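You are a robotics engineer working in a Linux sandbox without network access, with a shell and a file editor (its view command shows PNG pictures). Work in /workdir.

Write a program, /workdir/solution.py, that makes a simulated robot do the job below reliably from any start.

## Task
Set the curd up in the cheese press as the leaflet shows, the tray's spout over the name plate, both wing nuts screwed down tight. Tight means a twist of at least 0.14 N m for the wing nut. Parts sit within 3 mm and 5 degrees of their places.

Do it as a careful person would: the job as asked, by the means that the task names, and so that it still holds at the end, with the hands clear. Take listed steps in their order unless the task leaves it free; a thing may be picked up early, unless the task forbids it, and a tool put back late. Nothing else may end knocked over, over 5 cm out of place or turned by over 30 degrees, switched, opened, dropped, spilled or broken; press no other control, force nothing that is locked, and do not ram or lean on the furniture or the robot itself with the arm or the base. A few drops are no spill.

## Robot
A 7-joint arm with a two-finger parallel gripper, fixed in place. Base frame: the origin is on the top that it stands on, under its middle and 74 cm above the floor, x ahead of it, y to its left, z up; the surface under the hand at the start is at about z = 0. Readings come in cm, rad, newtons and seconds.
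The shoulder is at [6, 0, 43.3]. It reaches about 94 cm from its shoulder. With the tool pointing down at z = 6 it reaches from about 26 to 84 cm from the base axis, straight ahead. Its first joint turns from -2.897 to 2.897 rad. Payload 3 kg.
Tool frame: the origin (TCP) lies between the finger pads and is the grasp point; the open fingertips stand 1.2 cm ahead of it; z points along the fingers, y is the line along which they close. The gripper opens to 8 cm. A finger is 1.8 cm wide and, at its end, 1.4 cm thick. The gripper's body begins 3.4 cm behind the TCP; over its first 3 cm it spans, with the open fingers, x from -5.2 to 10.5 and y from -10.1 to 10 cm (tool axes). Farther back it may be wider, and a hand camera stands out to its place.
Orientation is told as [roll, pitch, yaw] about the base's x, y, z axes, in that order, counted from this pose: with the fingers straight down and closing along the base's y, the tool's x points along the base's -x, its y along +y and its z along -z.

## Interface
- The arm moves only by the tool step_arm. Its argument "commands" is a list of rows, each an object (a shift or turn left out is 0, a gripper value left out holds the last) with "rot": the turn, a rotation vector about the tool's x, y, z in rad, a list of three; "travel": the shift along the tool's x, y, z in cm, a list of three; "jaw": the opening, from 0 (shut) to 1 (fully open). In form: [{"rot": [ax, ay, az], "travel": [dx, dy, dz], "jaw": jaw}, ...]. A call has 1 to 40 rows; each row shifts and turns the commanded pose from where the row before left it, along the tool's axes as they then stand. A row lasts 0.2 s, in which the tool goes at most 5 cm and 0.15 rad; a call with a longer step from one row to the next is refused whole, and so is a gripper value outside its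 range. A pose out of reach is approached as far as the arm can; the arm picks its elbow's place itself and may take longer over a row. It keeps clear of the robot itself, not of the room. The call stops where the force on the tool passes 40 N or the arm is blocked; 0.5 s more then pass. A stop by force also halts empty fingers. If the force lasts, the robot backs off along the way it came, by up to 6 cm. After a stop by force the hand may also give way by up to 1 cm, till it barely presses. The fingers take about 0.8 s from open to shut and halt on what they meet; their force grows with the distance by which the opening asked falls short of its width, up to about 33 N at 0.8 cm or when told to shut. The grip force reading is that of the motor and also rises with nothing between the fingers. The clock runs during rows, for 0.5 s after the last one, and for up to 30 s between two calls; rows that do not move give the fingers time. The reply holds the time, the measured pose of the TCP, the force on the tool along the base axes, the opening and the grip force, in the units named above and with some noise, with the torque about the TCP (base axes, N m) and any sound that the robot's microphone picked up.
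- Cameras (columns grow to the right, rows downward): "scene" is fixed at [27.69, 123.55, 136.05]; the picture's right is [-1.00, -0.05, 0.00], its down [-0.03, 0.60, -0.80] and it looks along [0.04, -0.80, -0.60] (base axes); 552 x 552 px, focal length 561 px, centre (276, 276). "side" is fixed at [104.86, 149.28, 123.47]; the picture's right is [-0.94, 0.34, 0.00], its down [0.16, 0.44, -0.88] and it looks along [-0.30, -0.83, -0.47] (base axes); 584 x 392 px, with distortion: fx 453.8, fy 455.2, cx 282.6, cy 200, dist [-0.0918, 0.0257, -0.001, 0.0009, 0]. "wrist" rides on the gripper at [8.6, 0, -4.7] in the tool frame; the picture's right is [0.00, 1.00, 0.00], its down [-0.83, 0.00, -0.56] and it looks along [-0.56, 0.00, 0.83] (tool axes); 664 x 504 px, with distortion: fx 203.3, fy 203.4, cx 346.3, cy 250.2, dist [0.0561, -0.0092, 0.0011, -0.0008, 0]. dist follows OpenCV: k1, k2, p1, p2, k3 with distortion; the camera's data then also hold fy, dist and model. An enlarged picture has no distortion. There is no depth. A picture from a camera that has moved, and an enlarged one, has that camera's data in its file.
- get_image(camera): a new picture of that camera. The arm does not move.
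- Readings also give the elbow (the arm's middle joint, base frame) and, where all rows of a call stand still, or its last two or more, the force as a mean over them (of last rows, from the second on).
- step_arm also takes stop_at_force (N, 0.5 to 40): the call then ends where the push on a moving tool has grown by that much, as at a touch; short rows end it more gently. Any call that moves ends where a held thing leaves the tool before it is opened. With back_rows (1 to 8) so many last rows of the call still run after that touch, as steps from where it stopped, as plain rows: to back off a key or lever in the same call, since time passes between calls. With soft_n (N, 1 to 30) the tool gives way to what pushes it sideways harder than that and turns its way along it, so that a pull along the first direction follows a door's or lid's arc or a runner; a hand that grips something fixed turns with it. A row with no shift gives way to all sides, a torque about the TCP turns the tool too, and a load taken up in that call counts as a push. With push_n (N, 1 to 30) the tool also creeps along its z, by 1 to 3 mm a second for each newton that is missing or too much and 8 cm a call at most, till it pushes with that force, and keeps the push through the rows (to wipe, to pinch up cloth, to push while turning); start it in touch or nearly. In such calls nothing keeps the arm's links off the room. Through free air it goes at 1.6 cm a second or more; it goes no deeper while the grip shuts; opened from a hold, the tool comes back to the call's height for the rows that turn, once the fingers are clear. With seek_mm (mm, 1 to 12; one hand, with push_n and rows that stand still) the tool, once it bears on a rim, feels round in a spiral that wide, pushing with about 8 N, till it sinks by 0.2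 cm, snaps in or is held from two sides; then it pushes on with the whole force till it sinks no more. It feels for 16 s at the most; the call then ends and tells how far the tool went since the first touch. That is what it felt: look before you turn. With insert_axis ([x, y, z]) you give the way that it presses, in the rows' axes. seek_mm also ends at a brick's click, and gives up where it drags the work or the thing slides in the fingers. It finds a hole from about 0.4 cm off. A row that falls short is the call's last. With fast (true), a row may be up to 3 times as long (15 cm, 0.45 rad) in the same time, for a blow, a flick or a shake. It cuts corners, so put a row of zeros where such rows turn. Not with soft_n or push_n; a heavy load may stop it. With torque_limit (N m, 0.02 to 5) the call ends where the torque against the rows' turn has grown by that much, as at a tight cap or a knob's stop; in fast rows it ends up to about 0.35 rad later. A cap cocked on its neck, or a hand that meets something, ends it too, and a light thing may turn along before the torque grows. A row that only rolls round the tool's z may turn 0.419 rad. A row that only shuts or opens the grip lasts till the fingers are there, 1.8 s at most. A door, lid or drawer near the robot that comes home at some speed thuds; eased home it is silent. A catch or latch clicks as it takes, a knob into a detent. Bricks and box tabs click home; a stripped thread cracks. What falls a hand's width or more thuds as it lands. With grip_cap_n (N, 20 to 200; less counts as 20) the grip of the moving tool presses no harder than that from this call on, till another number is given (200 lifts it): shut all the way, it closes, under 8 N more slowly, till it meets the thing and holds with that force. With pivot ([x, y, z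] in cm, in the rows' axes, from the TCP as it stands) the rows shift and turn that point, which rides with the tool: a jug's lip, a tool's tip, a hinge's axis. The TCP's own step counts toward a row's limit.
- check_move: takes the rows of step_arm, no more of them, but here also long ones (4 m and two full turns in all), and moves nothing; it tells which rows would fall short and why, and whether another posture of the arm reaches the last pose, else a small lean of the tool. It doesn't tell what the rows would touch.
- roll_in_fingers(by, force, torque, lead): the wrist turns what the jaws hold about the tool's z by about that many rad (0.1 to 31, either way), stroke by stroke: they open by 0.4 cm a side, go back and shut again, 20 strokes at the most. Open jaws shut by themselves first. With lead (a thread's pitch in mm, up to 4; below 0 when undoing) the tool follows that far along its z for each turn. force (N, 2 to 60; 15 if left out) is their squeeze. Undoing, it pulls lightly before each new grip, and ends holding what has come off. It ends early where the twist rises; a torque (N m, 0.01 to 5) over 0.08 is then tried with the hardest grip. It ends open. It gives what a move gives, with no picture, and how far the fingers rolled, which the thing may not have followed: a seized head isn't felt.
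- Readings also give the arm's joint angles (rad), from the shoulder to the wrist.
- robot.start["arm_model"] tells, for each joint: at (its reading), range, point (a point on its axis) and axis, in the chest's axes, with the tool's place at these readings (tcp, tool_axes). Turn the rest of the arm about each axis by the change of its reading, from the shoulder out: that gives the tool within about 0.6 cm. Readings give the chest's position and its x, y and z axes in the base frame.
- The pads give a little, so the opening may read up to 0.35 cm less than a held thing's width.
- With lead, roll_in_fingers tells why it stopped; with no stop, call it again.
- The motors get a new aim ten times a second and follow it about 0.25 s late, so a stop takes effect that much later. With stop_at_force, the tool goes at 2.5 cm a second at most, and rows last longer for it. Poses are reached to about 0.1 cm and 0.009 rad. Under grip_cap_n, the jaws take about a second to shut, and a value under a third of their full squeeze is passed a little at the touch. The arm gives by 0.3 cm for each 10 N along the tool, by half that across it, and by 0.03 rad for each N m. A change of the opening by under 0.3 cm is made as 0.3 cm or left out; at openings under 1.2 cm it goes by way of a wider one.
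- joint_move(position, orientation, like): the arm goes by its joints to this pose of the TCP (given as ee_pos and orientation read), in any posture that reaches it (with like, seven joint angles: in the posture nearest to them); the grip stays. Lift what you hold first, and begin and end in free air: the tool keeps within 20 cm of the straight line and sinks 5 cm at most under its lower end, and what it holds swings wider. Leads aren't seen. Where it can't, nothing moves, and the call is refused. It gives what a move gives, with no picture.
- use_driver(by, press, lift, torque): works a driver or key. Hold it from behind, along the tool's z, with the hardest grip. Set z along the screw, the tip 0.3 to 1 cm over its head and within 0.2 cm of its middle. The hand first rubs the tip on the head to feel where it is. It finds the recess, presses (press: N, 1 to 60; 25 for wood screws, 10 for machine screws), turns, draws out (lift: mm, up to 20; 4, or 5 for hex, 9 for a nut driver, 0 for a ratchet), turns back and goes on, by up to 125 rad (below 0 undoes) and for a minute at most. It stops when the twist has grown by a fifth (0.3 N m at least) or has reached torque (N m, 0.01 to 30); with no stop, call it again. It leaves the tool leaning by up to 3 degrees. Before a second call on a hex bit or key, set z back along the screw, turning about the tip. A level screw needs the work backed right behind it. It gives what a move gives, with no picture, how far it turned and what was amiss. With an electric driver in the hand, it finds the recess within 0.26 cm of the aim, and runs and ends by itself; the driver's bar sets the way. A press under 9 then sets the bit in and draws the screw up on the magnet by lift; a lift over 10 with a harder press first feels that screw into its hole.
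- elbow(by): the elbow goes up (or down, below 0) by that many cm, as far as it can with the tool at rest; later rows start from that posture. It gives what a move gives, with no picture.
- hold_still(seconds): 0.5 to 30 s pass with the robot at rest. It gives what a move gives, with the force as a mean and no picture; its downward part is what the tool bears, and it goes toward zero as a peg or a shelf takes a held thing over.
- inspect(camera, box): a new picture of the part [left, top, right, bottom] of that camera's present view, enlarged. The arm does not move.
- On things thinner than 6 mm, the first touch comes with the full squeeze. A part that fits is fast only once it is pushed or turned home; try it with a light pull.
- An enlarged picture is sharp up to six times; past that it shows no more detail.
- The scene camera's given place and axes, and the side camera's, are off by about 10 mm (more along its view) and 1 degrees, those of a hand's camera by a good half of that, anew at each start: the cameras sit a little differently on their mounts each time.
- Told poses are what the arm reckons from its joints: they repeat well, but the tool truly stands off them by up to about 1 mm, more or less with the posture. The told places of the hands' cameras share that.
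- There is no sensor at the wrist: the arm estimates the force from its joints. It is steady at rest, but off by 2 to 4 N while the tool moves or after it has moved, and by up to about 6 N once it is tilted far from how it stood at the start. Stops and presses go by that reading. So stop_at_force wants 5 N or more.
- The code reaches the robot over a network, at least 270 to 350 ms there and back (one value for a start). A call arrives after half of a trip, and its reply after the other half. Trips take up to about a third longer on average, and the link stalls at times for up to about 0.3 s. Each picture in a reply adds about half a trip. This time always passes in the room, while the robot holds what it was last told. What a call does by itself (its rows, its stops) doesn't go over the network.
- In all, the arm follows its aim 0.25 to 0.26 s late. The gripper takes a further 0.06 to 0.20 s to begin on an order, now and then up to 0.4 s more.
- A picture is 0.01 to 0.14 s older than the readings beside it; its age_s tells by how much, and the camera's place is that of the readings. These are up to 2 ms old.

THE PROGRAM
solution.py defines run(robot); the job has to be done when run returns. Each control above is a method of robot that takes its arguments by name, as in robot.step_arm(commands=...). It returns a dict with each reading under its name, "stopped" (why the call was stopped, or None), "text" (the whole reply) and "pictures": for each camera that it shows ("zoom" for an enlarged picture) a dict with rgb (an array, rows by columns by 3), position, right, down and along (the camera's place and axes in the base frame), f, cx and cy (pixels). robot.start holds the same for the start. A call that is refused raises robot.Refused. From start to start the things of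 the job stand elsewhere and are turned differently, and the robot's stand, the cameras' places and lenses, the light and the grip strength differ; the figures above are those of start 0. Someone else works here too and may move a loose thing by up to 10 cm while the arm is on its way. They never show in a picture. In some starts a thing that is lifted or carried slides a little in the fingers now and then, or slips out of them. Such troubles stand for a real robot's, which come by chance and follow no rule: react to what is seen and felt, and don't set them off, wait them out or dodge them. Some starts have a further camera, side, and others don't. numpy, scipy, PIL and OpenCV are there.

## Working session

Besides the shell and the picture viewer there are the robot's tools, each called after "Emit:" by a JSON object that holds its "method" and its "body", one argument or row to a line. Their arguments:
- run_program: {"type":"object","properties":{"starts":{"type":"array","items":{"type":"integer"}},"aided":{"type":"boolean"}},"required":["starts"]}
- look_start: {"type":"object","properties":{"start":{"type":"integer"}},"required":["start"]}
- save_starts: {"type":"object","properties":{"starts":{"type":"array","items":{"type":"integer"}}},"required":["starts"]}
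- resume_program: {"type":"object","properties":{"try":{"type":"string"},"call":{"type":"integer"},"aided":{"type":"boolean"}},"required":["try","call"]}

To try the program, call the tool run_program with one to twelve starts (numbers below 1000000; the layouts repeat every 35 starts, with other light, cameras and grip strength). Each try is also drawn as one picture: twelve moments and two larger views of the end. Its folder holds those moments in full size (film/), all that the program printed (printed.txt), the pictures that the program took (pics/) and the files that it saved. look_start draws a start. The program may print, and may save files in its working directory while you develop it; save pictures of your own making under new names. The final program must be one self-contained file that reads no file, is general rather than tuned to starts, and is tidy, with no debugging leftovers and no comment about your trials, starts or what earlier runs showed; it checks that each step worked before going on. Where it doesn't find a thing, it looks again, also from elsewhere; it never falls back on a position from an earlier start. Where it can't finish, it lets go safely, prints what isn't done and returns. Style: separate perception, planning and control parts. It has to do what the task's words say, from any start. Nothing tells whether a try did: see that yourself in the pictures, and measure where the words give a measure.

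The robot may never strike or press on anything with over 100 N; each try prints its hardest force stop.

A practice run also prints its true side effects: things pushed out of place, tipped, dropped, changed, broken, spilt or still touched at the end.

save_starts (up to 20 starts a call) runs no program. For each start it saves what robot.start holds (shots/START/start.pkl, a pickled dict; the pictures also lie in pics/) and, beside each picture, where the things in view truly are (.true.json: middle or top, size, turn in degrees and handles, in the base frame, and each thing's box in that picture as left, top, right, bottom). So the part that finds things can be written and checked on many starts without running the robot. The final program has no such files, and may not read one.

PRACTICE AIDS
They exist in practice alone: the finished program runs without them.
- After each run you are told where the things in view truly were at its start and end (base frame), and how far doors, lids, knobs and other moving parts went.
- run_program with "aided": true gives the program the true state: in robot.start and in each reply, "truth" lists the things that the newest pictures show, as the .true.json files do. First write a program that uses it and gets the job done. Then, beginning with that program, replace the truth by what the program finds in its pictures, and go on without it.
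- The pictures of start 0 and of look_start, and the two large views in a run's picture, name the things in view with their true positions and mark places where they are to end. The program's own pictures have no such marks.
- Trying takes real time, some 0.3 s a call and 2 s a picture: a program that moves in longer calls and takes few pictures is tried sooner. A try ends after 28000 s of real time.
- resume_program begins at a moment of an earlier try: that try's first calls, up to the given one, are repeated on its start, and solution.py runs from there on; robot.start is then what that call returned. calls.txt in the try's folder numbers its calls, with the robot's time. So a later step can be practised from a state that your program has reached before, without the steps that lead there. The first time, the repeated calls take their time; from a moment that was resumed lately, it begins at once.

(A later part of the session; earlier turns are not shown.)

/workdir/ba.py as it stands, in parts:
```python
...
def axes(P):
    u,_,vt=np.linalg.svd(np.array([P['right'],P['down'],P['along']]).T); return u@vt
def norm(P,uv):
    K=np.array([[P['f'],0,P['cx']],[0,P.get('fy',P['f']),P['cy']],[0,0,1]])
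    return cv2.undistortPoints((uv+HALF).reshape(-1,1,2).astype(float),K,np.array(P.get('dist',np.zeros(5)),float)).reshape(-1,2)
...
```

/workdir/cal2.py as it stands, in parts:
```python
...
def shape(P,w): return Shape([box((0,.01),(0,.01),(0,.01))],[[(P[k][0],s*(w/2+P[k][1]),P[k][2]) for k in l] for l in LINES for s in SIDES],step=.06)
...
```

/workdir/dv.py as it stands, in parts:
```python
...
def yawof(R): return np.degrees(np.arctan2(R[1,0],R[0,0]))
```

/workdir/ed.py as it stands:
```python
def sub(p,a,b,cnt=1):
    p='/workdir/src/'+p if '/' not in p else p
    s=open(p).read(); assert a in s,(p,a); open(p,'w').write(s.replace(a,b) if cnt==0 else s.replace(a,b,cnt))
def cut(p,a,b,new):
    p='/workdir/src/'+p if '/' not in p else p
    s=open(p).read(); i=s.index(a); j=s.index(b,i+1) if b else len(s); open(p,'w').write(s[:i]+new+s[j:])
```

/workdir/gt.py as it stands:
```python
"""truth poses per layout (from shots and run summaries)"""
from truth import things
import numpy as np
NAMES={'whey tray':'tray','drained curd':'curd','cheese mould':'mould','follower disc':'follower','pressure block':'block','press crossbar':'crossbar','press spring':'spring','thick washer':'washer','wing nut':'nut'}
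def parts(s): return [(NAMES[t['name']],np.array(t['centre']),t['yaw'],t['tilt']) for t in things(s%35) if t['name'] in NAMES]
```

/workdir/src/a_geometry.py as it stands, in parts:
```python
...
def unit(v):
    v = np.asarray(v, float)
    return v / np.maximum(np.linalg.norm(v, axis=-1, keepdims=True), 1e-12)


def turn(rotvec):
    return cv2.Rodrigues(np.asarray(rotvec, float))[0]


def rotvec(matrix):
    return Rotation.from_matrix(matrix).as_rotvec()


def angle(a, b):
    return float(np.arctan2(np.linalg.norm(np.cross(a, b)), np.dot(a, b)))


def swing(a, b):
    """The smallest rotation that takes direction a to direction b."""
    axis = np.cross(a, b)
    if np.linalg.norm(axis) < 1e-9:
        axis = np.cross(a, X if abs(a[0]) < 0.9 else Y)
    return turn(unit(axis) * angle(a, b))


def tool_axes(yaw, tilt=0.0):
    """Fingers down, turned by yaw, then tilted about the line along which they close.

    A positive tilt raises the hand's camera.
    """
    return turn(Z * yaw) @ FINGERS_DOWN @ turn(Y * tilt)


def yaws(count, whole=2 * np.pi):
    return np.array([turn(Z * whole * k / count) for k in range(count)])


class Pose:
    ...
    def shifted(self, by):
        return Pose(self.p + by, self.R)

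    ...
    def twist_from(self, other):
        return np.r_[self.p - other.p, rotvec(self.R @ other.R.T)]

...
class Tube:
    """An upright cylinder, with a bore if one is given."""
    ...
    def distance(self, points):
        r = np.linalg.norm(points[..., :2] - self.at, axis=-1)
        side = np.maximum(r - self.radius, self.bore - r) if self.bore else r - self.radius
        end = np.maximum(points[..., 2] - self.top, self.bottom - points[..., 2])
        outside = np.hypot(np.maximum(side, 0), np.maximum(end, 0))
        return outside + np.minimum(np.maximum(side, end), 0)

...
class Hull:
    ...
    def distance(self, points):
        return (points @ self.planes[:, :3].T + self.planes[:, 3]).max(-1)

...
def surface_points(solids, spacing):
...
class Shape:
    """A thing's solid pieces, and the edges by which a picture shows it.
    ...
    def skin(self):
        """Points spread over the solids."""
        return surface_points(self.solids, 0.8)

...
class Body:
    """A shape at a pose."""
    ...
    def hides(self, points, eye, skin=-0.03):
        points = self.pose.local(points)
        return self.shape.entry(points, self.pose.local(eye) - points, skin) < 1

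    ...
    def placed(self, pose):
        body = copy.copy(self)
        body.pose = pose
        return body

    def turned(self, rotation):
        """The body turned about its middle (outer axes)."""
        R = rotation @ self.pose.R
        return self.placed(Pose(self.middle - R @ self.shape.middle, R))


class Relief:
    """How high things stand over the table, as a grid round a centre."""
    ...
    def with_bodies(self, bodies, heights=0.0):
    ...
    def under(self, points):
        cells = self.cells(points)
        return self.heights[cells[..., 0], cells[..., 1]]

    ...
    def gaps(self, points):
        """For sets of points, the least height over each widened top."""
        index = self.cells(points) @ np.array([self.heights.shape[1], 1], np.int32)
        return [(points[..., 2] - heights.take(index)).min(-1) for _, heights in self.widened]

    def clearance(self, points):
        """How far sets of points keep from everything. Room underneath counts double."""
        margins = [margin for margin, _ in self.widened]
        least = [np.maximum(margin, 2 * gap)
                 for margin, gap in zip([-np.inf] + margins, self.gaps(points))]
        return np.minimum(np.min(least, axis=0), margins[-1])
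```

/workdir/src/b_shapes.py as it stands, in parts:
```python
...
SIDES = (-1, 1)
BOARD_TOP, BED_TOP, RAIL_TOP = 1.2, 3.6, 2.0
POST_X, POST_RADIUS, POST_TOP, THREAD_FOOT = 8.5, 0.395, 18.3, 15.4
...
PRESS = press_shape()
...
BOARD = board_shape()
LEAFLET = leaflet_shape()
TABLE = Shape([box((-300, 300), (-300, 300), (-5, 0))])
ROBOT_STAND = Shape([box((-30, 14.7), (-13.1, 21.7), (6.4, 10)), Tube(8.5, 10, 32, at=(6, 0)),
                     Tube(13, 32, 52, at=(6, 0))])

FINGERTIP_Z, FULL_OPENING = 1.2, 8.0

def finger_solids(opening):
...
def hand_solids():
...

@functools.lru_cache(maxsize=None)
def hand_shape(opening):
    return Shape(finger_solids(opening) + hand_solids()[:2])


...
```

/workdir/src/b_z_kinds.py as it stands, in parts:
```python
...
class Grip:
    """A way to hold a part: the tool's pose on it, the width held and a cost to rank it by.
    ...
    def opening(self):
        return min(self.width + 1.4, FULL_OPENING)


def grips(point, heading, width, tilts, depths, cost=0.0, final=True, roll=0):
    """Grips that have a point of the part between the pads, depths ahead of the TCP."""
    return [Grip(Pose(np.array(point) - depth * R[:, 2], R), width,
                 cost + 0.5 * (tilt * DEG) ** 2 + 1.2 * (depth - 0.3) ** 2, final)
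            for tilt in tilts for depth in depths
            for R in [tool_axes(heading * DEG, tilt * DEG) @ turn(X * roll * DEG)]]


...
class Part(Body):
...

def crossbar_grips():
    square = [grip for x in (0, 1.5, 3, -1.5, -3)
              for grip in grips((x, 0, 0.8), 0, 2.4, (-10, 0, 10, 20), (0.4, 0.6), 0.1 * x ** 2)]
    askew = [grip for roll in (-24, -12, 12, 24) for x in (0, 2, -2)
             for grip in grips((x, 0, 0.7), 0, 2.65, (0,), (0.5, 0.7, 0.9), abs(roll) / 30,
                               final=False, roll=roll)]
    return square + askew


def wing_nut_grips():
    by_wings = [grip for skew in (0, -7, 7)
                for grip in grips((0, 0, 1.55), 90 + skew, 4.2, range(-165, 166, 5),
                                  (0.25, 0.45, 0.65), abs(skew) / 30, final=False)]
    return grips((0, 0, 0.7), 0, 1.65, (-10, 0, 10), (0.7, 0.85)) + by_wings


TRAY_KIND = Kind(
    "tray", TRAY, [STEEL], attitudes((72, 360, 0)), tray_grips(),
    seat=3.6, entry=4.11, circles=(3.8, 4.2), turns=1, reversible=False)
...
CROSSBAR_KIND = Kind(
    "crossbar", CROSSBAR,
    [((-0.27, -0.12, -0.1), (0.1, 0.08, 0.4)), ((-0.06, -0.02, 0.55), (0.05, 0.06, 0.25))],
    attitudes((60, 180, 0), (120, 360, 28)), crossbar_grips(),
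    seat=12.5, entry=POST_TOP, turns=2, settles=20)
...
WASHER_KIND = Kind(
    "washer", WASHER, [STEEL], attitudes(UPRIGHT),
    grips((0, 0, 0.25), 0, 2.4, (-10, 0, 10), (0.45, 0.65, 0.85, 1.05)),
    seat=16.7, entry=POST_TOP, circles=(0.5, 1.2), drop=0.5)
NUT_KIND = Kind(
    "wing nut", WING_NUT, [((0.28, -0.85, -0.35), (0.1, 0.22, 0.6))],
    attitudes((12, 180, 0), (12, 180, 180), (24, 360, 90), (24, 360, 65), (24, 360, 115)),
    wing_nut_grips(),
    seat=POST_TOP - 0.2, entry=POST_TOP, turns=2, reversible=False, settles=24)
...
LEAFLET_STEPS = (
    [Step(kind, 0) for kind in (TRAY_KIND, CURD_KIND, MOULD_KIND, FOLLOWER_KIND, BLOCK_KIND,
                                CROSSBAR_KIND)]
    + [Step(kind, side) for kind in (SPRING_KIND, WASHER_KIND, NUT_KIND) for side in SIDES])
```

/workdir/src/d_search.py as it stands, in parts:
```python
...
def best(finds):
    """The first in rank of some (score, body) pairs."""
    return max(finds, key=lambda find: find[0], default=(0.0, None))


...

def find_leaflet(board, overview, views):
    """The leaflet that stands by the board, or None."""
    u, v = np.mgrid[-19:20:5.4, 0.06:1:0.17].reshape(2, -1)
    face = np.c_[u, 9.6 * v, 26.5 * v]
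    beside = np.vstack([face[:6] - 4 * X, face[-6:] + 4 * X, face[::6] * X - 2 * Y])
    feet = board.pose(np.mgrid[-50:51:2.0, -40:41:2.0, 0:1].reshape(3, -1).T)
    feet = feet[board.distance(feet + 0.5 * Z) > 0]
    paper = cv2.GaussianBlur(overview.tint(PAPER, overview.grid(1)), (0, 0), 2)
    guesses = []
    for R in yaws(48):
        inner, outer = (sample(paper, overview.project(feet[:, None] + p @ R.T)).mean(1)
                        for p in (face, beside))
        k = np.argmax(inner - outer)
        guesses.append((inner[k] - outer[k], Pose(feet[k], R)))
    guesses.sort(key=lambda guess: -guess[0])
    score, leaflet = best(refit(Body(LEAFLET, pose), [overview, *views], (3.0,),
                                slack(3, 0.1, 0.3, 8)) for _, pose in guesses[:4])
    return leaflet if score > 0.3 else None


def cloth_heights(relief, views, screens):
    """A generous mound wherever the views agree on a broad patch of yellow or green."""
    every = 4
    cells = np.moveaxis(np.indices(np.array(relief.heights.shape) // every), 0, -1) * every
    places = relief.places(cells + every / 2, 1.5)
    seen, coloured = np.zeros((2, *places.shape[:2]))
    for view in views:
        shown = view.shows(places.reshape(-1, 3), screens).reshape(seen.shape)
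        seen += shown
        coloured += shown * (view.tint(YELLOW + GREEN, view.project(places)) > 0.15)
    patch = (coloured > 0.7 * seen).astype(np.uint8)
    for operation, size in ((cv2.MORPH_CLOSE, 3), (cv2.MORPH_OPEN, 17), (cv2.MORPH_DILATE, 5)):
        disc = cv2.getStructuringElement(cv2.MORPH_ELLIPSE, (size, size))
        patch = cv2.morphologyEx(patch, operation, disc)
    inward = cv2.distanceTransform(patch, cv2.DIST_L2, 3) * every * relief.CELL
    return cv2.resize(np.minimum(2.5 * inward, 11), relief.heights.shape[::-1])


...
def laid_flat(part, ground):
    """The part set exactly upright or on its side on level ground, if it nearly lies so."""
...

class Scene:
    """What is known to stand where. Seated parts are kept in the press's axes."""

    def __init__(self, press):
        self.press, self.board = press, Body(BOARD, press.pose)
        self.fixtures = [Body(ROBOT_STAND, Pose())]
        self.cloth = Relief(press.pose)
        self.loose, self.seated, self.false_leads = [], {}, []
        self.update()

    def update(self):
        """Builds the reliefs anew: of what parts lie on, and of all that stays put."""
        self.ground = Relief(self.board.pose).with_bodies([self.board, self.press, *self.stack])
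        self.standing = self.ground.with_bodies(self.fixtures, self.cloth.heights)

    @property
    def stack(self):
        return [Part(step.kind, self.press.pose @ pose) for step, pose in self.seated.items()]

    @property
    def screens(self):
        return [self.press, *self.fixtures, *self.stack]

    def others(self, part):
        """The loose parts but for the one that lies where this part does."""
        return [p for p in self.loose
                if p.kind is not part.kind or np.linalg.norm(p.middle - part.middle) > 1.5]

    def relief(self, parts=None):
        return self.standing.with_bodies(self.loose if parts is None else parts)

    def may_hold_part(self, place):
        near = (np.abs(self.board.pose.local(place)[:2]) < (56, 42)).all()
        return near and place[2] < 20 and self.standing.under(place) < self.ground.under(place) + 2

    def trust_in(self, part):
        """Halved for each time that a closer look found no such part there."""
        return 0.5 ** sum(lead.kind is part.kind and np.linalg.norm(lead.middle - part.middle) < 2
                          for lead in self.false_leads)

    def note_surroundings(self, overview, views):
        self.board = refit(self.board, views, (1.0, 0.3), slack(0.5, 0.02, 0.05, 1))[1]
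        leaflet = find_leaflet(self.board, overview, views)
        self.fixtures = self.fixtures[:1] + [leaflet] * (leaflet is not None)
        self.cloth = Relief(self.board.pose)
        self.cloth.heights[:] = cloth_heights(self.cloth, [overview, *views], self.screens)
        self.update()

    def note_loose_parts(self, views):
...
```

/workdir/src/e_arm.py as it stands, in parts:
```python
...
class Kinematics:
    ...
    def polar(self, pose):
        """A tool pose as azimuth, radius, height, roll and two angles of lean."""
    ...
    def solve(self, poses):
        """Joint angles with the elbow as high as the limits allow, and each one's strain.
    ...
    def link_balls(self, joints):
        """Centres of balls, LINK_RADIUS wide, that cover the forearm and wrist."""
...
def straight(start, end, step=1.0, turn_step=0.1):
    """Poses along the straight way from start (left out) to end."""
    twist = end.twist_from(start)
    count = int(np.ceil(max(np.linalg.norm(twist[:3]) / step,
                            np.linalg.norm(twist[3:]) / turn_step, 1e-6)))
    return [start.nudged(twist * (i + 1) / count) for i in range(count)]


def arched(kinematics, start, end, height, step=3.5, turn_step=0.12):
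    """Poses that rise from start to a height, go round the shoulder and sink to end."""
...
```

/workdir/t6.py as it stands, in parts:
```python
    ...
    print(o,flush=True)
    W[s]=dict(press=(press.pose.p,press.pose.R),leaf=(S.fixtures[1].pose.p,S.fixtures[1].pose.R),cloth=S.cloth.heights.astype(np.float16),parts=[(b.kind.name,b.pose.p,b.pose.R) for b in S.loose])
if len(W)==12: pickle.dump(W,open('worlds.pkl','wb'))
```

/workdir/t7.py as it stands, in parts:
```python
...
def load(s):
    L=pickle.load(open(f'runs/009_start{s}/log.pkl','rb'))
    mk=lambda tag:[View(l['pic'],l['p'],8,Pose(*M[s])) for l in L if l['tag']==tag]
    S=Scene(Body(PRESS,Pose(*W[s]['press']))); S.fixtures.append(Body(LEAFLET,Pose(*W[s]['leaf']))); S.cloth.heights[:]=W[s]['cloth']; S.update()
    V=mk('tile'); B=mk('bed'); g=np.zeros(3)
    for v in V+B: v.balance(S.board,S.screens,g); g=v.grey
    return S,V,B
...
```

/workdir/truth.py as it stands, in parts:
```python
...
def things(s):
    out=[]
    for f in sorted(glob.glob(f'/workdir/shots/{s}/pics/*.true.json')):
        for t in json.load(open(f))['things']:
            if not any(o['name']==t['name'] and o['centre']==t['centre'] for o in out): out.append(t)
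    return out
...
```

View /tmp/a.png

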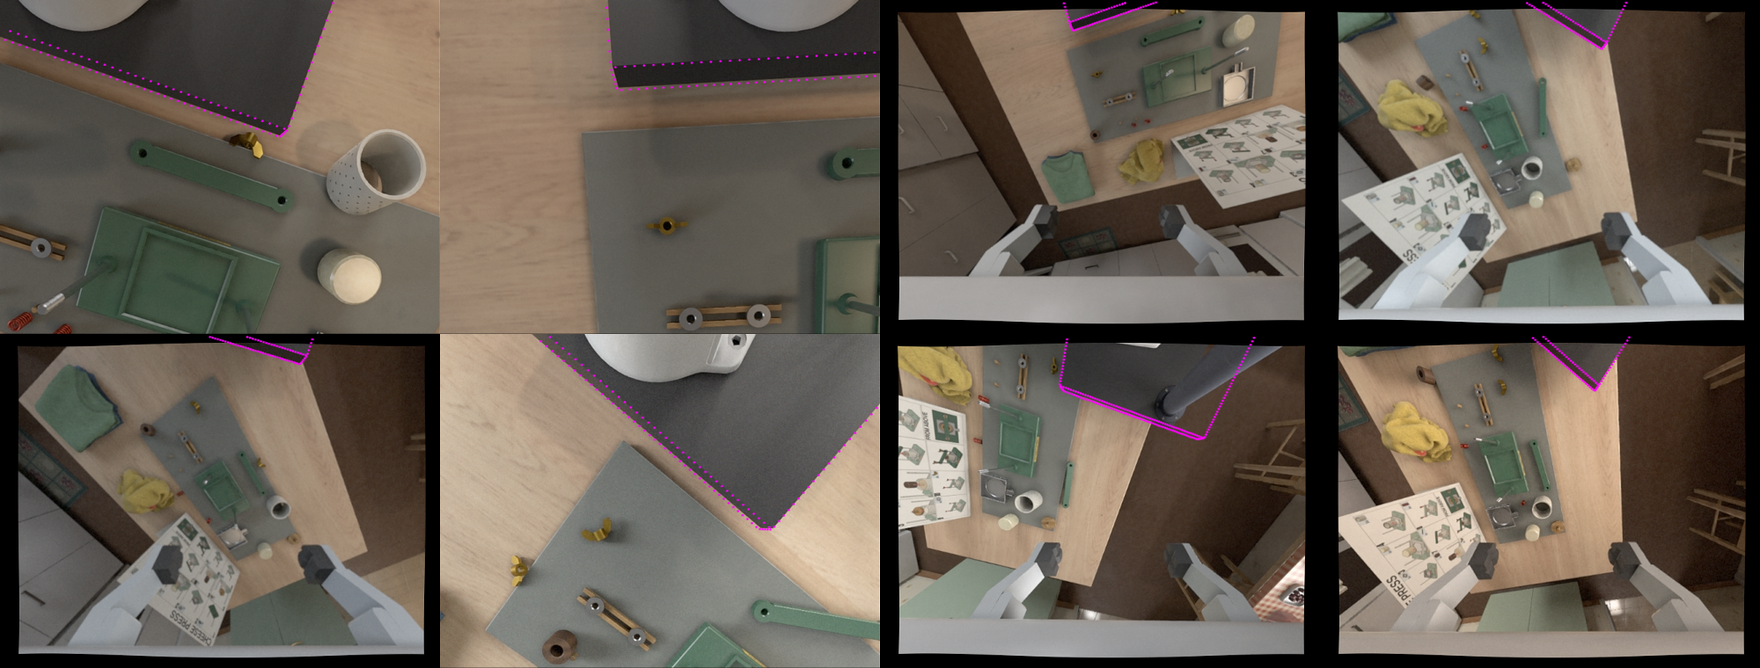

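```bash
cd /workdir; python3 - <<'E'
from ed import *
cut('b_shapes.py','TABLE = Shape','FINGERTIP_Z','''ROBOT_STAND = Shape([box((-30, 14.7), (-13.1, 21.7), (6.4, 10)), Tube(8.5, 10, 50, at=(6, 0))])

''')
sub('b_shapes.py','''


@functools.lru_cache(maxsize=None)''','''

@functools.lru_cache(maxsize=None)''')
cut('b_z_kinds.py','def crossbar_grips','def wing_nut_grips','''def crossbar_grips():
    square = [grip for x in (0, 1.5, 3, -1.5, -3)
              for grip in grips((x, 0, 0.8), 0, 2.4, (-10, 0, 10, 20), (0.4, 0.65, 0.9),
                                0.1 * x ** 2)]
    outer = [grip for x in (2, 3.5, 5, 6, -2, -3.5, -5, -6)
             for grip in grips((x, 0, 0.8), 0, 2.4, (-25, 0, 30, 45), (0.45, 0.7), 0.1 * x ** 2,
                               final=False)]
    askew = [grip for roll in (-24, -12, 12, 24) for x in (0, 2, -2)
             for grip in grips((x, 0, 0.7), 0, 2.65, (0,), (0.5, 0.7, 0.9), abs(roll) / 30,
                               final=False, roll=roll)]
    return square + outer + askew


''')
sub('b_z_kinds.py','return min(self.width + 1.4, FULL_OPENING)','return min(self.width + 1.3, FULL_OPENING)\n\n    @property\n    def release(self):\n        return min(self.width + 1.0, FULL_OPENING)')
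cut('d_search.py','class Scene:','    def trust_in','''class Scene:
    """What is known to stand where. Seated parts are kept in the press's axes."""

    def __init__(self, press):
        self.press, self.board = press, Body(BOARD, press.pose)
        self.stand, self.leaflets = Body(ROBOT_STAND, Pose()), []
        self.cloth = Relief(press.pose)
        self.loose, self.seated, self.false_leads = [], {}, []
        self.update()

    def update(self):
        """Builds the reliefs anew: of what parts may lie on, and of that with the leaflet."""
        self.ground = Relief(self.board.pose).with_bodies([self.board, self.press, *self.stack])
        self.standing = self.ground.with_bodies(self.leaflets)

    @property
    def stack(self):
        return [Part(step.kind, self.press.pose @ pose) for step, pose in self.seated.items()]

    @property
    def fixtures(self):
        return [self.stand, *self.leaflets]

    @property
    def screens(self):
        return [self.press, *self.fixtures, *self.stack]

    def others(self, part):
        """The loose parts but for the one that lies where this part does."""
        return [p for p in self.loose
                if p.kind is not part.kind or np.linalg.norm(p.middle - part.middle) > 1.5]

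    def everything(self):
        return self.standing.with_bodies([self.stand, *self.loose], self.cloth.heights)

    def may_hold_part(self, place):
        return bool((np.abs(self.board.pose.local(place)[:2]) < (56, 42)).all() and place[2] < 20
                    and self.standing.under(place) < self.ground.under(place) + 2
                    and self.cloth.under(place) < 5)

''')
sub('d_search.py','''        leaflet = find_leaflet(self.board, overview, views)
        self.fixtures = self.fixtures[:1] + [leaflet] * (leaflet is not None)
''','''        self.leaflets = find_leaflets(self.board, overview, views) or self.leaflets
''')
sub('d_search.py','def find_leaflet(board, overview, views):\n    """The leaflet that stands by the board, or None."""','def find_leaflets(board, overview, views):\n    """The leaflet that stands by the board, in a list that is empty if none is seen."""')
sub('d_search.py','return leaflet if score > 0.3 else None','return [leaflet] if score > 0.3 else []')
sub('d_search.py','(cv2.MORPH_DILATE, 5)','(cv2.MORPH_DILATE, 3)')
sub('d_search.py','np.minimum(2.5 * inward, 11)','np.minimum(2.0 * inward, 11)')
E
cat > src/f_plan.py <<'E'


# ======================================================================================
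# Planning: where to look from, how to take a part and where to put it
# ======================================================================================

HAND_POINTS = surface_points(hand_solids(), 1.1)
FINGER_POINTS = surface_points(finger_solids(0.0)[3:], 0.45)
EASY = 6.0


def finger_points(opening):
    right = FINGER_POINTS + Y * opening / 2
    return np.vstack([right, right * (1, -1, 1)])


def carried(poses, points):
    """The points, given in the tool's axes, at each of the tool's poses."""
    places, frames = np.array([p.p for p in poses]), np.array([p.R for p in poses])
    return points @ frames.transpose(0, 2, 1) + places[:, None]


def crowding(room):
    """The cost of having only so many cm of room."""
    return np.where(room > 0.1, 0.3 / np.clip(room, 0.1, 1.5) - 0.2, np.inf)


def alike(part):
    """Poses at which the part would look the same; round parts are taken by steps."""
    pose = part.pose
    if not part.kind.turns and abs(pose.axis[2]) < 0.9999:
        level = unit(np.cross(Z, pose.axis))
        pose = Pose(pose.p, np.array([np.cross(level, pose.axis), level, pose.axis]).T)
    ends = [pose] + [pose @ Pose(2 * part.shape.middle, turn(Y * np.pi))] * part.kind.reversible
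    return [end @ Pose(R=R) for end in ends for R in yaws(part.kind.turns or 24)]


def pinches(part):
    """Grips that suit a part just as it lies, for when none of its own can be had."""
    points = part.pose(surface_points(part.shape.solids, 0.07 * part.shape.reach)) - part.middle
    found = []
    for heading, tilt, roll in itertools.product(range(0, 360, 15), (-25, 0, 25, 45), (-15, 0, 15)):
        R = tool_axes(heading * DEG, tilt * DEG) @ turn(X * roll * DEG)
        local = points @ R
        for x, depth in itertools.product((-0.7, 0, 0.7), (0.4, 0.8, 1.2, 1.6)):
            q = local + (x, 0, depth)
            inset = np.minimum(0.85 - np.abs(q[:, 0]), np.minimum(q[:, 2] + 0.45, 1.15 - q[:, 2]))
            touched, firm = q[inset > 0], q[inset > 0.2]
            if len(firm) < 8:
                continue
            ends = [firm[s * firm[:, 1] > (s * firm[:, 1]).max() - 0.1].mean(0) for s in SIDES]
            width, skew = np.ptp(touched[:, 1]), angle(ends[1] - ends[0], Y)
            edgy = width - np.ptp(firm[:, 1])
            centre = (touched[:, 1].max() + touched[:, 1].min()) / 2
            passing = np.abs(q[np.abs(q[:, 0]) < 1.1, 1] - centre).max() - width / 2
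            if 0.3 < width < 7.4 and skew < 0.4 and edgy < 0.3 and passing < 0.45:
                tool = Pose(part.middle - R @ (x, -centre, depth), R)
                found.append(Grip(part.pose.inv() @ tool, width,
                                  3 * skew + 3 * edgy + abs(x) + depth, False))
    return found


def seat_of(step, press):
    return press.pose @ Pose([step.side * POST_X, 0, step.kind.seat])


@dataclasses.dataclass
class Choice:
    """A pose for the tool with its cost, and the pose that the part then has."""
    cost: float = np.inf
    tool: Pose = None
    part: Pose = None
    grip: Grip = None


@dataclasses.dataclass
class Transfer:
    """A way to take a part and put it down: on its seat, or on the board to be taken anew."""
    cost: float = np.inf
    pick: Choice = None
    put: Choice = None
    to_seat: bool = False


def cheapest(choices, further_cost, limit=np.inf):
    """The choice that costs least once further_cost is added, if any costs under limit."""
    choices, found = sorted(choices, key=lambda choice: choice.cost), Choice()
    for k in range(0, len(choices), 48):
        batch = [c for c in choices[k:k + 48] if c.cost < min(limit, found.cost - 0.15)]
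        if not batch:
            break
        for choice, extra in zip(batch, further_cost([c.tool for c in batch])):
            if choice.cost + extra < min(limit, found.cost):
                found = dataclasses.replace(choice, cost=choice.cost + extra)
    return found


def summed(*costs):
    """A cost of poses that asks each later cost only for the poses still possible."""
    def total(poses):
        sums = np.zeros(len(poses))
        for cost in costs:
            possible = np.flatnonzero(np.isfinite(sums))
            if len(possible):
                sums[possible] += cost([poses[i] for i in possible])
        return sums
    return total


class Planner:
    def __init__(self, kinematics, scene):
        self.kinematics, self.scene = kinematics, scene
        self.unreached = []

    def posture_cost(self, poses):
        joints, cost = self.kinematics.solve(poses)
        balls = self.kinematics.link_balls(joints)
        room = np.min([balls[..., 2] - self.scene.ground.under(balls).clip(0, 5)]
                      + [body.distance(balls) for body in [self.scene.press, *self.scene.leaflets]],
                      axis=(0, 2))
        for other in self.unreached:
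            apart = np.abs([p.twist_from(other) for p in poses]) / (2, 2, 2, 0.2, 0.2, 0.2)
            cost[apart.max(1) < 1] = np.inf
        return cost + crowding(0.5 * (room - LINK_RADIUS - 0.5))

    def way_out(self, tool):
        """Straight up within the fingers' plane; along the fingers where the stand overhangs."""
        column = tool(finger_points(6.0))[:, None] + np.arange(0, 12, 3)[:, None] * Z
        if self.scene.stand.distance(column).min() < 0.7:
            return -tool.axis
        return unit(Z - tool.R[:, 1] * tool.R[2, 1])

    def hand_cost(self, bodies, held=()):
        """The cost of tool poses among some bodies, for fingers that close round what is held."""
        scene = self.scene
        for_fingers = scene.standing.with_bodies(bodies)
        for_hand = for_fingers.with_bodies([scene.stand, *held])

        def cost(opening, width):
            def fingers(poses):
                points = carried(poses, finger_points(opening))
                shut = for_fingers.gaps(carried(poses, finger_points(width)))[0]
                room = np.minimum(for_fingers.clearance(points), scene.stand.distance(points).min(1))
                return crowding(room * (shut > 0.03)) + in_cloth(points)

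            def hand(poses):
                points = carried(poses, HAND_POINTS)
                return crowding(for_hand.clearance(points) - 0.35) + in_cloth(points)

            return summed(fingers, hand, self.posture_cost)

        def in_cloth(points):
            return (scene.cloth.under(points) - points[..., 2]).max(1).clip(0) ** 2

        return cost

    def viewpoint(self, points, distance, now, slant=0.0, earlier=(), towards=None):
        """A tool pose from which the camera sees the points, slant away from straight down.

        Its line of sight differs from the earlier ones, and is near towards if that is given.
        """
        target, choices = points.mean(0), []
        azimuth = self.kinematics.polar(Pose(target))[0]
        for yaw, tilt, aside in itertools.product(range(-90, 181, 30), (-15, 0, 12, 24), (8, 20, 32)):
            R = tool_axes(azimuth + yaw * DEG, tilt * DEG)
            sight = R @ turn(Y * -aside * DEG) @ Z
            cost = (4 * (angle(sight, -Z) - slant) ** 2
                    + sum(4 * max(0, 0.7 - angle(sight, other)) for other in earlier)
                    + (0 if towards is None else 6 * angle(sight, towards) ** 2)
                    + 0.12 * np.linalg.norm(rotvec(R @ now.R.T)))
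            for scale in (1.0, 1.25, 1.6):
                place = target - scale * distance * sight - R @ CAMERA_IN_TOOL.p
                choices.append(Choice(cost + 1.5 * (scale - 1), Pose(place, R)))
        relief = self.scene.everything()
        hand = np.vstack([HAND_POINTS[::2], finger_points(FULL_OPENING)[::2]])
        screens = [body for body in self.scene.screens + self.scene.loose
                   if np.linalg.norm(body.middle - target) > 2]

        def room(poses):
            return np.where(relief.gaps(carried(poses, hand))[-1] > 2.5, 0, np.inf)

        def hidden(poses):
            eyes = np.repeat(carried(poses, CAMERA_IN_TOOL.p[None]), len(points), 1).reshape(-1, 3)
            covered = [body.hides(np.tile(points, (len(poses), 1)), eyes) for body in screens]
            return 4 * np.any(covered, axis=0).reshape(len(poses), -1).mean(1)

        return cheapest(choices, summed(room, hidden, self.posture_cost)).tool

    def route(self, start, end, opening, held=None):
        """The lowest arch from start to end that keeps clear of everything."""
        points = np.vstack([HAND_POINTS[::2], finger_points(opening)[::3]]
                           + ([held.pose(held.shape.skin)] if held else []))
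        relief = self.scene.everything()
        for height in np.arange(min(start.p[2], end.p[2]), 48, 2.5):
            poses = arched(self.kinematics, start, end, height)
            fine = [p for a, b in zip([start] + poses, poses) for p in straight(a, b, 1.5, 0.12)]
            aside = [p for p in fine
                     if all(np.abs(p.twist_from(q)) @ (1, 1, 0, 10, 10, 10) > 0.6
                            for q in (start, end))]
            if all((relief.gaps(carried(aside[k:k + 20], points))[-1] > 1.0).all()
                   for k in range(0, len(aside), 20)):
                break
        return poses

    def insertion(self, step, grip, cost=None, limit=np.inf):
        """The best pose in which to let a part go over its seat."""
        kind, seat = step.kind, seat_of(step, self.scene.press)
        cost = cost or self.hand_cost(self.scene.loose)
        count = kind.turns if kind in (TRAY_KIND, CROSSBAR_KIND) else 24
        choices = [Choice(1.2 * drop, pose @ grip.tool, pose, grip)
                   for drop in {0, kind.drop / 2, kind.drop} for R in yaws(count)
                   for pose in [seat @ Pose(drop * Z, R)]]
        return cheapest(choices, cost(grip.release, grip.width), limit)

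    def free_spots(self, part, relief):
        """Some places on the board with room for the part, the roomiest and handiest first."""
        spots = self.scene.board.pose(np.mgrid[-30:31:2.0, -16:13:2.0, BOARD_TOP:2].reshape(3, -1).T)
        radii = np.arange(0.0, 13, 0.75)
        rise = relief.under(spots[:, None, None] + radii[:, None, None] * yaws(32)[:, 0]) - BOARD_TOP
        flat, free = (np.where(blocked.any(2), radii[:, None].T, 13).min(1)
                      for blocked in (np.abs(rise) > 0.2, rise > 0.2))
        radius = np.linalg.norm(spots[:, :2] - self.kinematics.shoulder[:2], axis=1)
        merit = (free + np.minimum(flat, 5) - 0.25 * np.abs(radius - 47)
                 - 0.04 * np.linalg.norm(spots - part.middle, axis=1))
        long = part.kind is CROSSBAR_KIND
        chosen = []
        for k in np.argsort(-merit):
            if (flat[k] > (2 if long else min(part.shape.reach, 6) + 0.7)
                    and all(np.linalg.norm(spots[k] - other) > 5 for other in chosen)):
                chosen.append(spots[k])
        return chosen[:12 if long else 4]

    def putting_aside(self, part, bodies):
        """A planner of where to let a part go on the board: upright, or in some attitude."""
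        relief = self.scene.standing.with_bodies([self.scene.stand, *bodies])
        spots, cost = self.free_spots(part, relief), self.hand_cost(bodies)
        outline = part.shape.skin[::3] * 1.05

        def attitudes_for(grip):
            closing, most = grip.tool.R[:, 1], part.kind.settles * DEG
            for base in (np.eye(3), swing(closing, unit(closing * (1, 1, 0)))):
                for lean in np.unique(np.linspace(-most, most, 9)):
                    R = turn(base @ closing * lean) @ base
                    if angle(R[:, 2], Z) <= most + 0.01:
                        yield 1.5 * (angle(R[:, 2], Z) / max(most, 0.1)) ** 2, R

        def plan(grip, attitude=None, limit=np.inf):
            choices = []
            for price, R in attitudes_for(grip) if attitude is None else [(0.0, attitude)]:
                if (R @ grip.tool.R)[2, 2] > -0.6 or price > limit:
                    continue
                height = 0.06 - (part.shape.corners @ R[2]).min()
                poses = [Pose(spot + height * Z, yaw) @ Pose(R=R) for spot in spots
                         for yaw in self.scene.board.pose.R @ yaws(12)]
                levels = relief.under(carried(poses, outline)) if poses else []
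                choices += [Choice(price + 0.1 * (k // 12), pose @ grip.tool, pose, grip)
                            for k, (pose, level) in enumerate(zip(poses, levels))
                            if level.max() < BOARD_TOP + 0.2 and level.mean() > 0.9 * BOARD_TOP]
            return cheapest(choices, cost(grip.release, grip.width), limit)

        return plan

    def best_transfer(self, part, grips, poses, putting, limit=np.inf):
        """The transfer with the grip that serves both taking and putting best."""
        options = []
        for grip in grips:
            frames = [(pose, pose.R @ grip.tool.R) for pose in poses]
            choices = [Choice(grip.cost + 0.6 * (1 + R[2, 2]) + 5 * R[2, 1] ** 2,
                              pose @ grip.tool, pose, grip)
                       for pose, R in frames if R[2, 2] < -0.55 and abs(R[2, 1]) < 0.45]
            options += [choices] * bool(choices)
        cost, found = self.hand_cost(self.scene.others(part), [part]), Transfer()
        for choices in sorted(options, key=lambda choices: min(c.cost for c in choices)):
            grip, room = choices[0].grip, min(limit, found.cost - 0.2)
            pick = cheapest(choices, cost(grip.opening, grip.width), room)
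            put = putting(pick, room - pick.cost) if pick.tool else Choice()
            if put.tool:
                found = Transfer(pick.cost + put.cost, pick, put)
        return found

    def direct(self, part, step):
        cost = self.hand_cost(self.scene.others(part))
        found = self.best_transfer(part, [g for g in part.kind.grips if g.final], alike(part),
                                   lambda pick, limit: self.insertion(step, pick.grip, cost, limit))
        return dataclasses.replace(found, to_seat=True)

    def relocation(self, part, limit=np.inf, avoid=()):
        """The transfer that brings a part to a free spot: upright if it can, else as it lies."""
        plan = self.putting_aside(part, self.scene.others(part) + list(avoid))

        def as_it_lies(pick, most):
            return plan(pick.grip, pick.part.R, most)

        found = self.best_transfer(part, part.kind.grips, alike(part),
                                   lambda pick, most: plan(pick.grip, None, most), limit)
        if found.cost > EASY:
            laid = self.best_transfer(part, part.kind.grips, alike(part), as_it_lies,
                                      min(limit, found.cost) - 3.5)
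            found = laid if laid.pick else found
        if not found.pick and limit == np.inf:
            found = self.best_transfer(part, pinches(part), [part.pose], as_it_lies)
        return found

    def transfer(self, part, step):
        """How to take a part: straight to its seat, or first to a spot where it lies better."""
        direct = self.direct(part, step)
        if direct.cost < EASY:
            return direct
        moved = self.relocation(part, direct.cost - 3)
        return moved if moved.pick else direct

    def shut_in_later(self, part, step):
        """The parts still to be seated before this one, if they would bar the way to it."""
        before = [Part(s.kind, seat_of(s, self.scene.press))
                  for s in LEAFLET_STEPS[:LEAFLET_STEPS.index(step)] if s not in self.scene.seated]
        if np.abs(self.scene.press.pose.local(part.middle)[:2] / (22, 17)).max() > 1 or not before:
            return []
        later = Planner(self.kinematics, copy.copy(self.scene))
        gone = {body.kind for body in before} - {part.kind}
        later.scene.loose = [p for p in self.scene.loose if p.kind not in gone]
        later.scene.standing = self.scene.standing.with_bodies(before)
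        taken = later.best_transfer(part, part.kind.grips, alike(part),
                                    lambda pick, most: Choice(0.0, pick.tool), EASY)
        return [] if taken.pick else before
E
cat > t10.py <<'E'
# offline planning on the truth of all layouts
from dv import *
from truth import things
W=pickle.load(open('worlds.pkl','rb'))
K={s.kind.name:s.kind for s in LEAFLET_STEPS}
from gt import NAMES
def world(s,sign):
    T=things(s); bed=[t for t in T if t['name']=='cheese press bed']
    if not bed: return None
    B=Pose([*bed[0]['centre'][:2],0],turn(Z*bed[0]['yaw']*DEG)); S=Scene(Body(PRESS,B))
    w=W.get(s) or W[2]; P0=Pose(*w['press']); S.leaflets=[Body(LEAFLET,B@P0.inv()@Pose(*w['leaf']))]
    if s in W: S.cloth.heights[:]=w['cloth']
    S.update()
    for t in T:
        if t['name'] not in NAMES: continue
        kind=[k for n,k in K.items() if NAMES[t['name']] in n][0]; c=np.array(t['centre']); tl=t['tilt']*DEG; R=turn(Z*t['yaw']*DEG); l=B.local(c)
        out=B.R@unit([np.sign(l[0])*(abs(l[0])>31),np.sign(l[1]+2)*(abs(l[1]+2)>13),0])
        if kind is NUT_KIND:
            a=[R@turn(X*tl*g) for g in (sign,-sign)]
            R=a[0] if abs(t['tilt']-90)<8 or not tl else max(a,key=lambda r:(r[:,2]@out)*np.sign(t['tilt']-90))
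        elif t['tilt']>60: R=R@turn(X*tl)
        elif kind is CROSSBAR_KIND: R=max([R@turn(X*tl*g) for g in SIDES],key=lambda r:r[:,2]@out)
        elif tl: R=turn(np.cross(Z,out)*tl)@R
        p=Part(kind,Pose(c-R@kind.shape.middle,R)); p=laid_flat(p,S.ground) if t['tilt'] in(0,90) and laid_flat(p,S.ground) else p
        S.loose.append(p)
    if sum(p.kind is WASHER_KIND for p in S.loose)<2:
        S.loose=[p for p in S.loose if p.kind is not WASHER_KIND]+[Part(WASHER_KIND,B@Pose([x,1,2])) for x in(17,24)]
    return S
def apply(S,part,r):
    S.loose.remove(part)
    if r.to_seat: return None
    p=Part(part.kind,r.put.part)
    if angle(p.pose.axis,Z)<40*DEG: p=p.turned(swing(p.pose.axis,Z)); p=p.placed(p.pose.shifted(Z*(1.2-p.pose.p[2])))
    else: p=p.turned(swing(p.pose.axis,unit(p.pose.axis*(1,1,0)))); p=laid_flat(p,S.ground) or p
    S.loose.append(p); return p
if __name__=='__main__':
  for s in map(int,sys.argv[2:]):
    S=world(s,int(sys.argv[1]))
    if not S: continue
    pl=Planner(Kinematics(pickle.load(open(f'shots/{s}/start.pkl','rb'))),S); o=''; t00=time.time()
    for p in list(S.loose):
        av=pl.shut_in_later(p,[x for x in LEAFLET_STEPS if x.kind is p.kind][-1])
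        if av:
            r=pl.relocation(p,avoid=av); o+=f' EARLY {p.kind.name} {r.cost:.1f}'
            if r.pick: o+=str(S.press.pose.local(apply(S,p,r).middle).round())
    for step in LEAFLET_STEPS:
        ps=[p for p in S.loose if p.kind is step.kind]; e=''; 
        for rep in range(4):
            if not ps: break
            t0=time.time(); part=ps[0]; r=pl.transfer(part,step)
            if not r.pick: e+='!!FAIL'; S.loose.remove(part); break
            if r.cost>3.5 or time.time()-t0>4 or not r.to_seat: e+=f'({r.pick.cost:.1f}+{r.put.cost:.1f})'+(f'[{time.time()-t0:.0f}s]' if time.time()-t0>4 else '')+('P' if r.pick.grip not in part.kind.grips else '')
            p=apply(S,part,r)
            if not p: break
            ps=[p]; e+=f'>{angle(r.put.part.axis,Z)/DEG:.0f}'
        if e: o+=' '+step.kind.name[:3]+e
        S.seated[step]=Pose([step.side*POST_X,0,step.kind.seat]); S.update()
    print(s,o,f'{time.time()-t00:.0f}s',flush=True)
E
sed -i 's/S.fixtures\[1\]/S.leaflets[0]/g' t6.py; export OMP_NUM_THREADS=1;  python3 t6.py > /tmp/o2;  (python3 t10.py -1 $(seq 0 16) > /tmp/o1 2>&1 &) ; timeout 450 python3 t10.py -1 $(seq 17 34); sleep 20; cat /tmp/o1
```

```text
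17  cur(3.5+0.1)[37s]P>20 fol(2.4+0.1)P>14 win(2.7+0.4)>90(2.5+0.9)>18 win(2.6+0.9)>18 55s
18  cro!!FAIL win(2.1+0.1)P>90(2.3+1.6)>24 10s
19  EARLY wing nut 4.3[20. -9.  2.] win(3.4+0.1)P>94(1.8+0.3)>90(3.1+0.9)>18 win(2.7+0.9)>18 14s
20  EARLY crossbar inf cro(7.7+0.2)>5 win(4.6+0.1)P>66(2.5+0.9)>18 win(3.7+0.6) 13s
21  win(5.5+0.9)>90(2.7+0.9)>18 win(0.5+0.1)>0 11s
23  EARLY wing nut 3.8[ -4. -14.   2.] cro!!FAIL win(0.1+0.1)>0 9s
24  win(2.2+0.1)P>90(2.6+0.9)>18 win(4.2+0.2) 10s
25  cro(4.8+0.2)>5 win(2.4+0.3)P>80(2.6+0.9)>18 win(0.5+0.1)>0 12s
26  win(3.0+0.9)>18 9s
28  win(2.7+0.3)>90(2.6+0.9)>18 win(3.8+0.2) 10s
29  cro(3.1+0.2)>5 win(3.3+0.9)>18 win(0.5+0.1)>0 11s
30  win(2.4+1.6)>24 win(3.4+0.5)>90(2.6+0.9)>18 10s
31  win(3.1+0.3)>90(3.6+0.9)>18 12s
32  win(5.2+1.2)>90(2.8+0.9)>18 win(2.1+0.1)P>90(2.3+1.6)>24 11s
33  win(3.0+0.9)>18 11s
34  EARLY wing nut 2.4[  3. -14.   2.] win(3.0+0.3)>90(3.1+0.9)>18 14s
0  win(2.9+0.4)>90(2.8+0.9)>18 12s
2  win(2.8+0.4)>90(2.8+0.9)>18 win(1.5+0.4)>6 13s
3  win(3.5+0.5)>90(2.7+1.0)>18 win(2.2+0.1)P>90(2.7+1.0)>18 12s
4  win(2.6+0.9)>18 win(3.3+0.5)>90(2.6+0.9)>18 11s
5  win(2.0+0.3)>90(2.2+1.6)>24 win(0.6+0.2)>0 12s
6  win(1.9+0.2)P>90(1.8+0.3)>90(3.7+0.9)>18 win(2.8+0.3)>90(3.0+0.9)>18 13s
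7  cro(4.8+0.2)>5 spr(3.9+0.2) win(2.6+0.8)>12 win(2.7+0.5)>90(3.1+1.6)>24 11s
8  win(3.2+0.1)P>108(2.9+0.9)>18 win(2.8+0.9)>18 11s
9  cro(2.8+0.2)>5 win(3.0+0.9)>18 10s
11  win(2.7+0.9)>18 win(2.8+0.9)>18 10s
12  cro(5.0+0.2)>5 win(4.1+1.6)>24 win(1.5+0.4)>6 11s
13  win(3.3+0.4)>90(2.6+0.9)>18 win(1.7+0.4)>12 13s
14  EARLY crossbar inf cro!!FAIL win(3.8+0.9)>18 win(1.3+0.2)>6 13s
15  win(2.9+0.1)P>122(3.1+0.9)>18 win(2.7+0.9)>18 12s
16  cro(2.1+0.5)>9 win(1.7+0.2)>6 win(2.5+0.3)>90(2.5+0.9)>18 11s
```

```bash
cd /workdir; tail -n 45 runs/005_start4/printed.txt | cut -c1-260; python3 - <<'E'
from t10 import *
for s in (14,18,23,20):
    S=world(s,1); print(s,[S.press.pose.local(p.middle) for p in S.loose if p.kind is CROSSBAR_KIND],[yawof(S.press.pose.R.T@p.pose.R) for p in S.loose if p.kind is CROSSBAR_KIND])
E
```

```text
jaw 1.5 1.5 0.0 [-0.3, -0.3, 0.2] None
jaw 8 7.99 0.1 [-0.1, -0.1, 0.1] None
go [31.37 -0.59 22.  ] err [ 0.71 -0.12  0.29] [-0.002 -0.005  0.017] None [0.9, -0.8, -0.5] 7.99 0.1 []
go [34.47 -9.11 22.  ] err [ 0.01 -0.02 -0.04] [ 0.002  0.003 -0.002] None [-1.5, 0.9, 0.3] 7.99 0.1 []
go [48.01 -4.77 22.  ] err [ 0.05 -0.    0.02] [-0.    -0.001 -0.   ] None [-1.7, -0.1, 0.1] 7.99 0.1 []
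go [39.   -4.74 22.  ] err [-0.04  0.01  0.  ] [ 0.003  0.002 -0.003] None [-0.9, 0.3, -0.1] 7.99 0.0 []
go [55.96  9.04 26.71] err [0.06 0.03 0.02] [-0.006  0.003 -0.   ] None [-0.6, 0.7, -1.3] 7.99 0.0 []
go [42.04  9.04 26.71] err [-0.1  -0.04 -0.1 ] [ 0.005 -0.002 -0.001] None [0.1, -1.6, 0.2] 7.99 0.0 []
go [42.04 22.96 26.71] err [ 0.    0.01 -0.02] [ 0.    -0.003  0.002] None [-1.0, 0.3, -0.8] 7.99 0.1 []
go [36.97 28.03 24.  ] err [-0.07 -0.   -0.06] [-0.003  0.006 -0.002] None [-1.0, 0.0, -0.5] 7.99 0.0 []
go [63.85 39.15 29.  ] err [ 0.01 -0.01  0.13] [-0.004 -0.001  0.007] None [1.5, 0.1, 1.0] 7.99 0.1 []
go [61.17 27.06 29.  ] err [-0.12  0.09 -0.06] [ 0.009 -0.004 -0.003] None [0.9, 3.5, -0.6] 7.99 0.1 []
go [55.41 37.04 29.  ] err [ 0.03 -0.03  0.01] [-0.004 -0.001  0.001] None [-0.7, -0.1, 0.9] 7.99 0.1 []
14 [array([ -0.8, -16.3,   1.9])] [np.float64(15.999999999999996)]
18 [array([ -2.47, -20.86,   0.7 ])] [np.float64(180.0)]
23 [array([ -9.6, -20.9,   0.7])] [np.float64(-5.000000000000007)]
20 [array([ -0. , -13.5,   1.9])] [np.float64(0.0)]
```

```bash
cd /workdir; cat runs/00[34]_start4/printed.txt | cut -c1-330 | tail -n 32; sed -n 1,12p runs/004_start4/calls.txt
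```

```text
2.12 times; it has an f, cx and cy of its own
3.92 times; it has an f, cx and cy of its own
{'position': array([39.8 , -3.47, 33.87]), 'right': array([-5.0e-04,  1.0e+00, -1.5e-03]), 'down': array([0.8272, 0.0012, 0.5619]), 'along': array([ 0.5619, -0.001 , -0.8272]), 'f': 796.2, 'cx': 374.6, 'cy': 387.9, 'age_s': 0.111, 'rgb': (504, 664, 3)}
go [50 30 35] err [ 0.04 -0.02 -0.02] [0.    0.    0.002] None [-2.0, -0.9, -2.1] 7.99 0.0 []
time: 3.0
ee_pos: [50.04, 29.98, 34.98]
orientation: [0.0, 0.0, 0.002]
contact_force: [-2.0, -0.9, -2.1]
ft_torque: [0.16, -0.34, 0.17]
width: 7.99
gripper_force: 0.0
joint angles: [0.494, 0.054, 0.103, 2.225, -0.007, 0.862, 0.602]
elbow: [14.31, 5.41, 74.39]
joints allow a turn about the tool's z of: [1.396, -4.189]
chest position: [0.01, -0.0, 43.29]
chest axes: [[1.0, 0.0, 0.0], [0.0, 1.0, 0.0], [0.0, 0.0, 1.0]]
dict_keys(['stopped', 'text', 'time', 'ee_pos', 'orientation', 'contact_force', 'ft_torque', 'width', 'gripper_force', 'joint angles', 'elbow', "joints allow a turn about the tool's z of", 'chest position', 'chest axes', 'pictures']) 1.8952178955078125
go [50 30 35] err [0.04 0.   0.05] [-0.004 -0.003 -0.005] None [2.4, -0.5, -2.0] 7.99 0.2 []
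[2.023, 0.71, -1.56, 2.169, 0.805, 1.121, 1.618]
go [50 30 35] err [ 0.06  0.05 -0.04] [0.001 0.003 0.005] None [0.9, -0.1, -0.2] 7.99 0.1 []
go [50 30 35] err [-0.06 -0.02  0.03] [ 0.001 -0.     0.002] None [1.3, 1.7, -1.4] 7.99 0.1 []
[1.785, 0.14, -1.204, 2.225, 0.171, 0.871, -0.836]
jaw 2 2.01 0.0 [1.5, 1.4, -1.5] None
{'stopped': None, 'text': 'would fall short: row 1 (row 1: the arm is stretched; short by 28.9 cm and 0.0 rad; no clear posture reaches the last pose from here)', 'would fall short': 'row 1 (row 1: the arm is stretched; short by 28.9 cm and 0.0 rad; no clear posture reaches the last pose from here)', 'pictures': {}}
20.00752019882202
1 3.0 s step_arm
2 3.4 s inspect
3 9.7 s step_arm
4 10.0 s inspect
5 10.4 s inspect
6 13.4 s step_arm
7 13.8 s inspect
8 14.3 s inspect
9 17.6 s step_arm
10 18.0 s inspect
11 18.4 s inspect
12 18.9 s inspect
```

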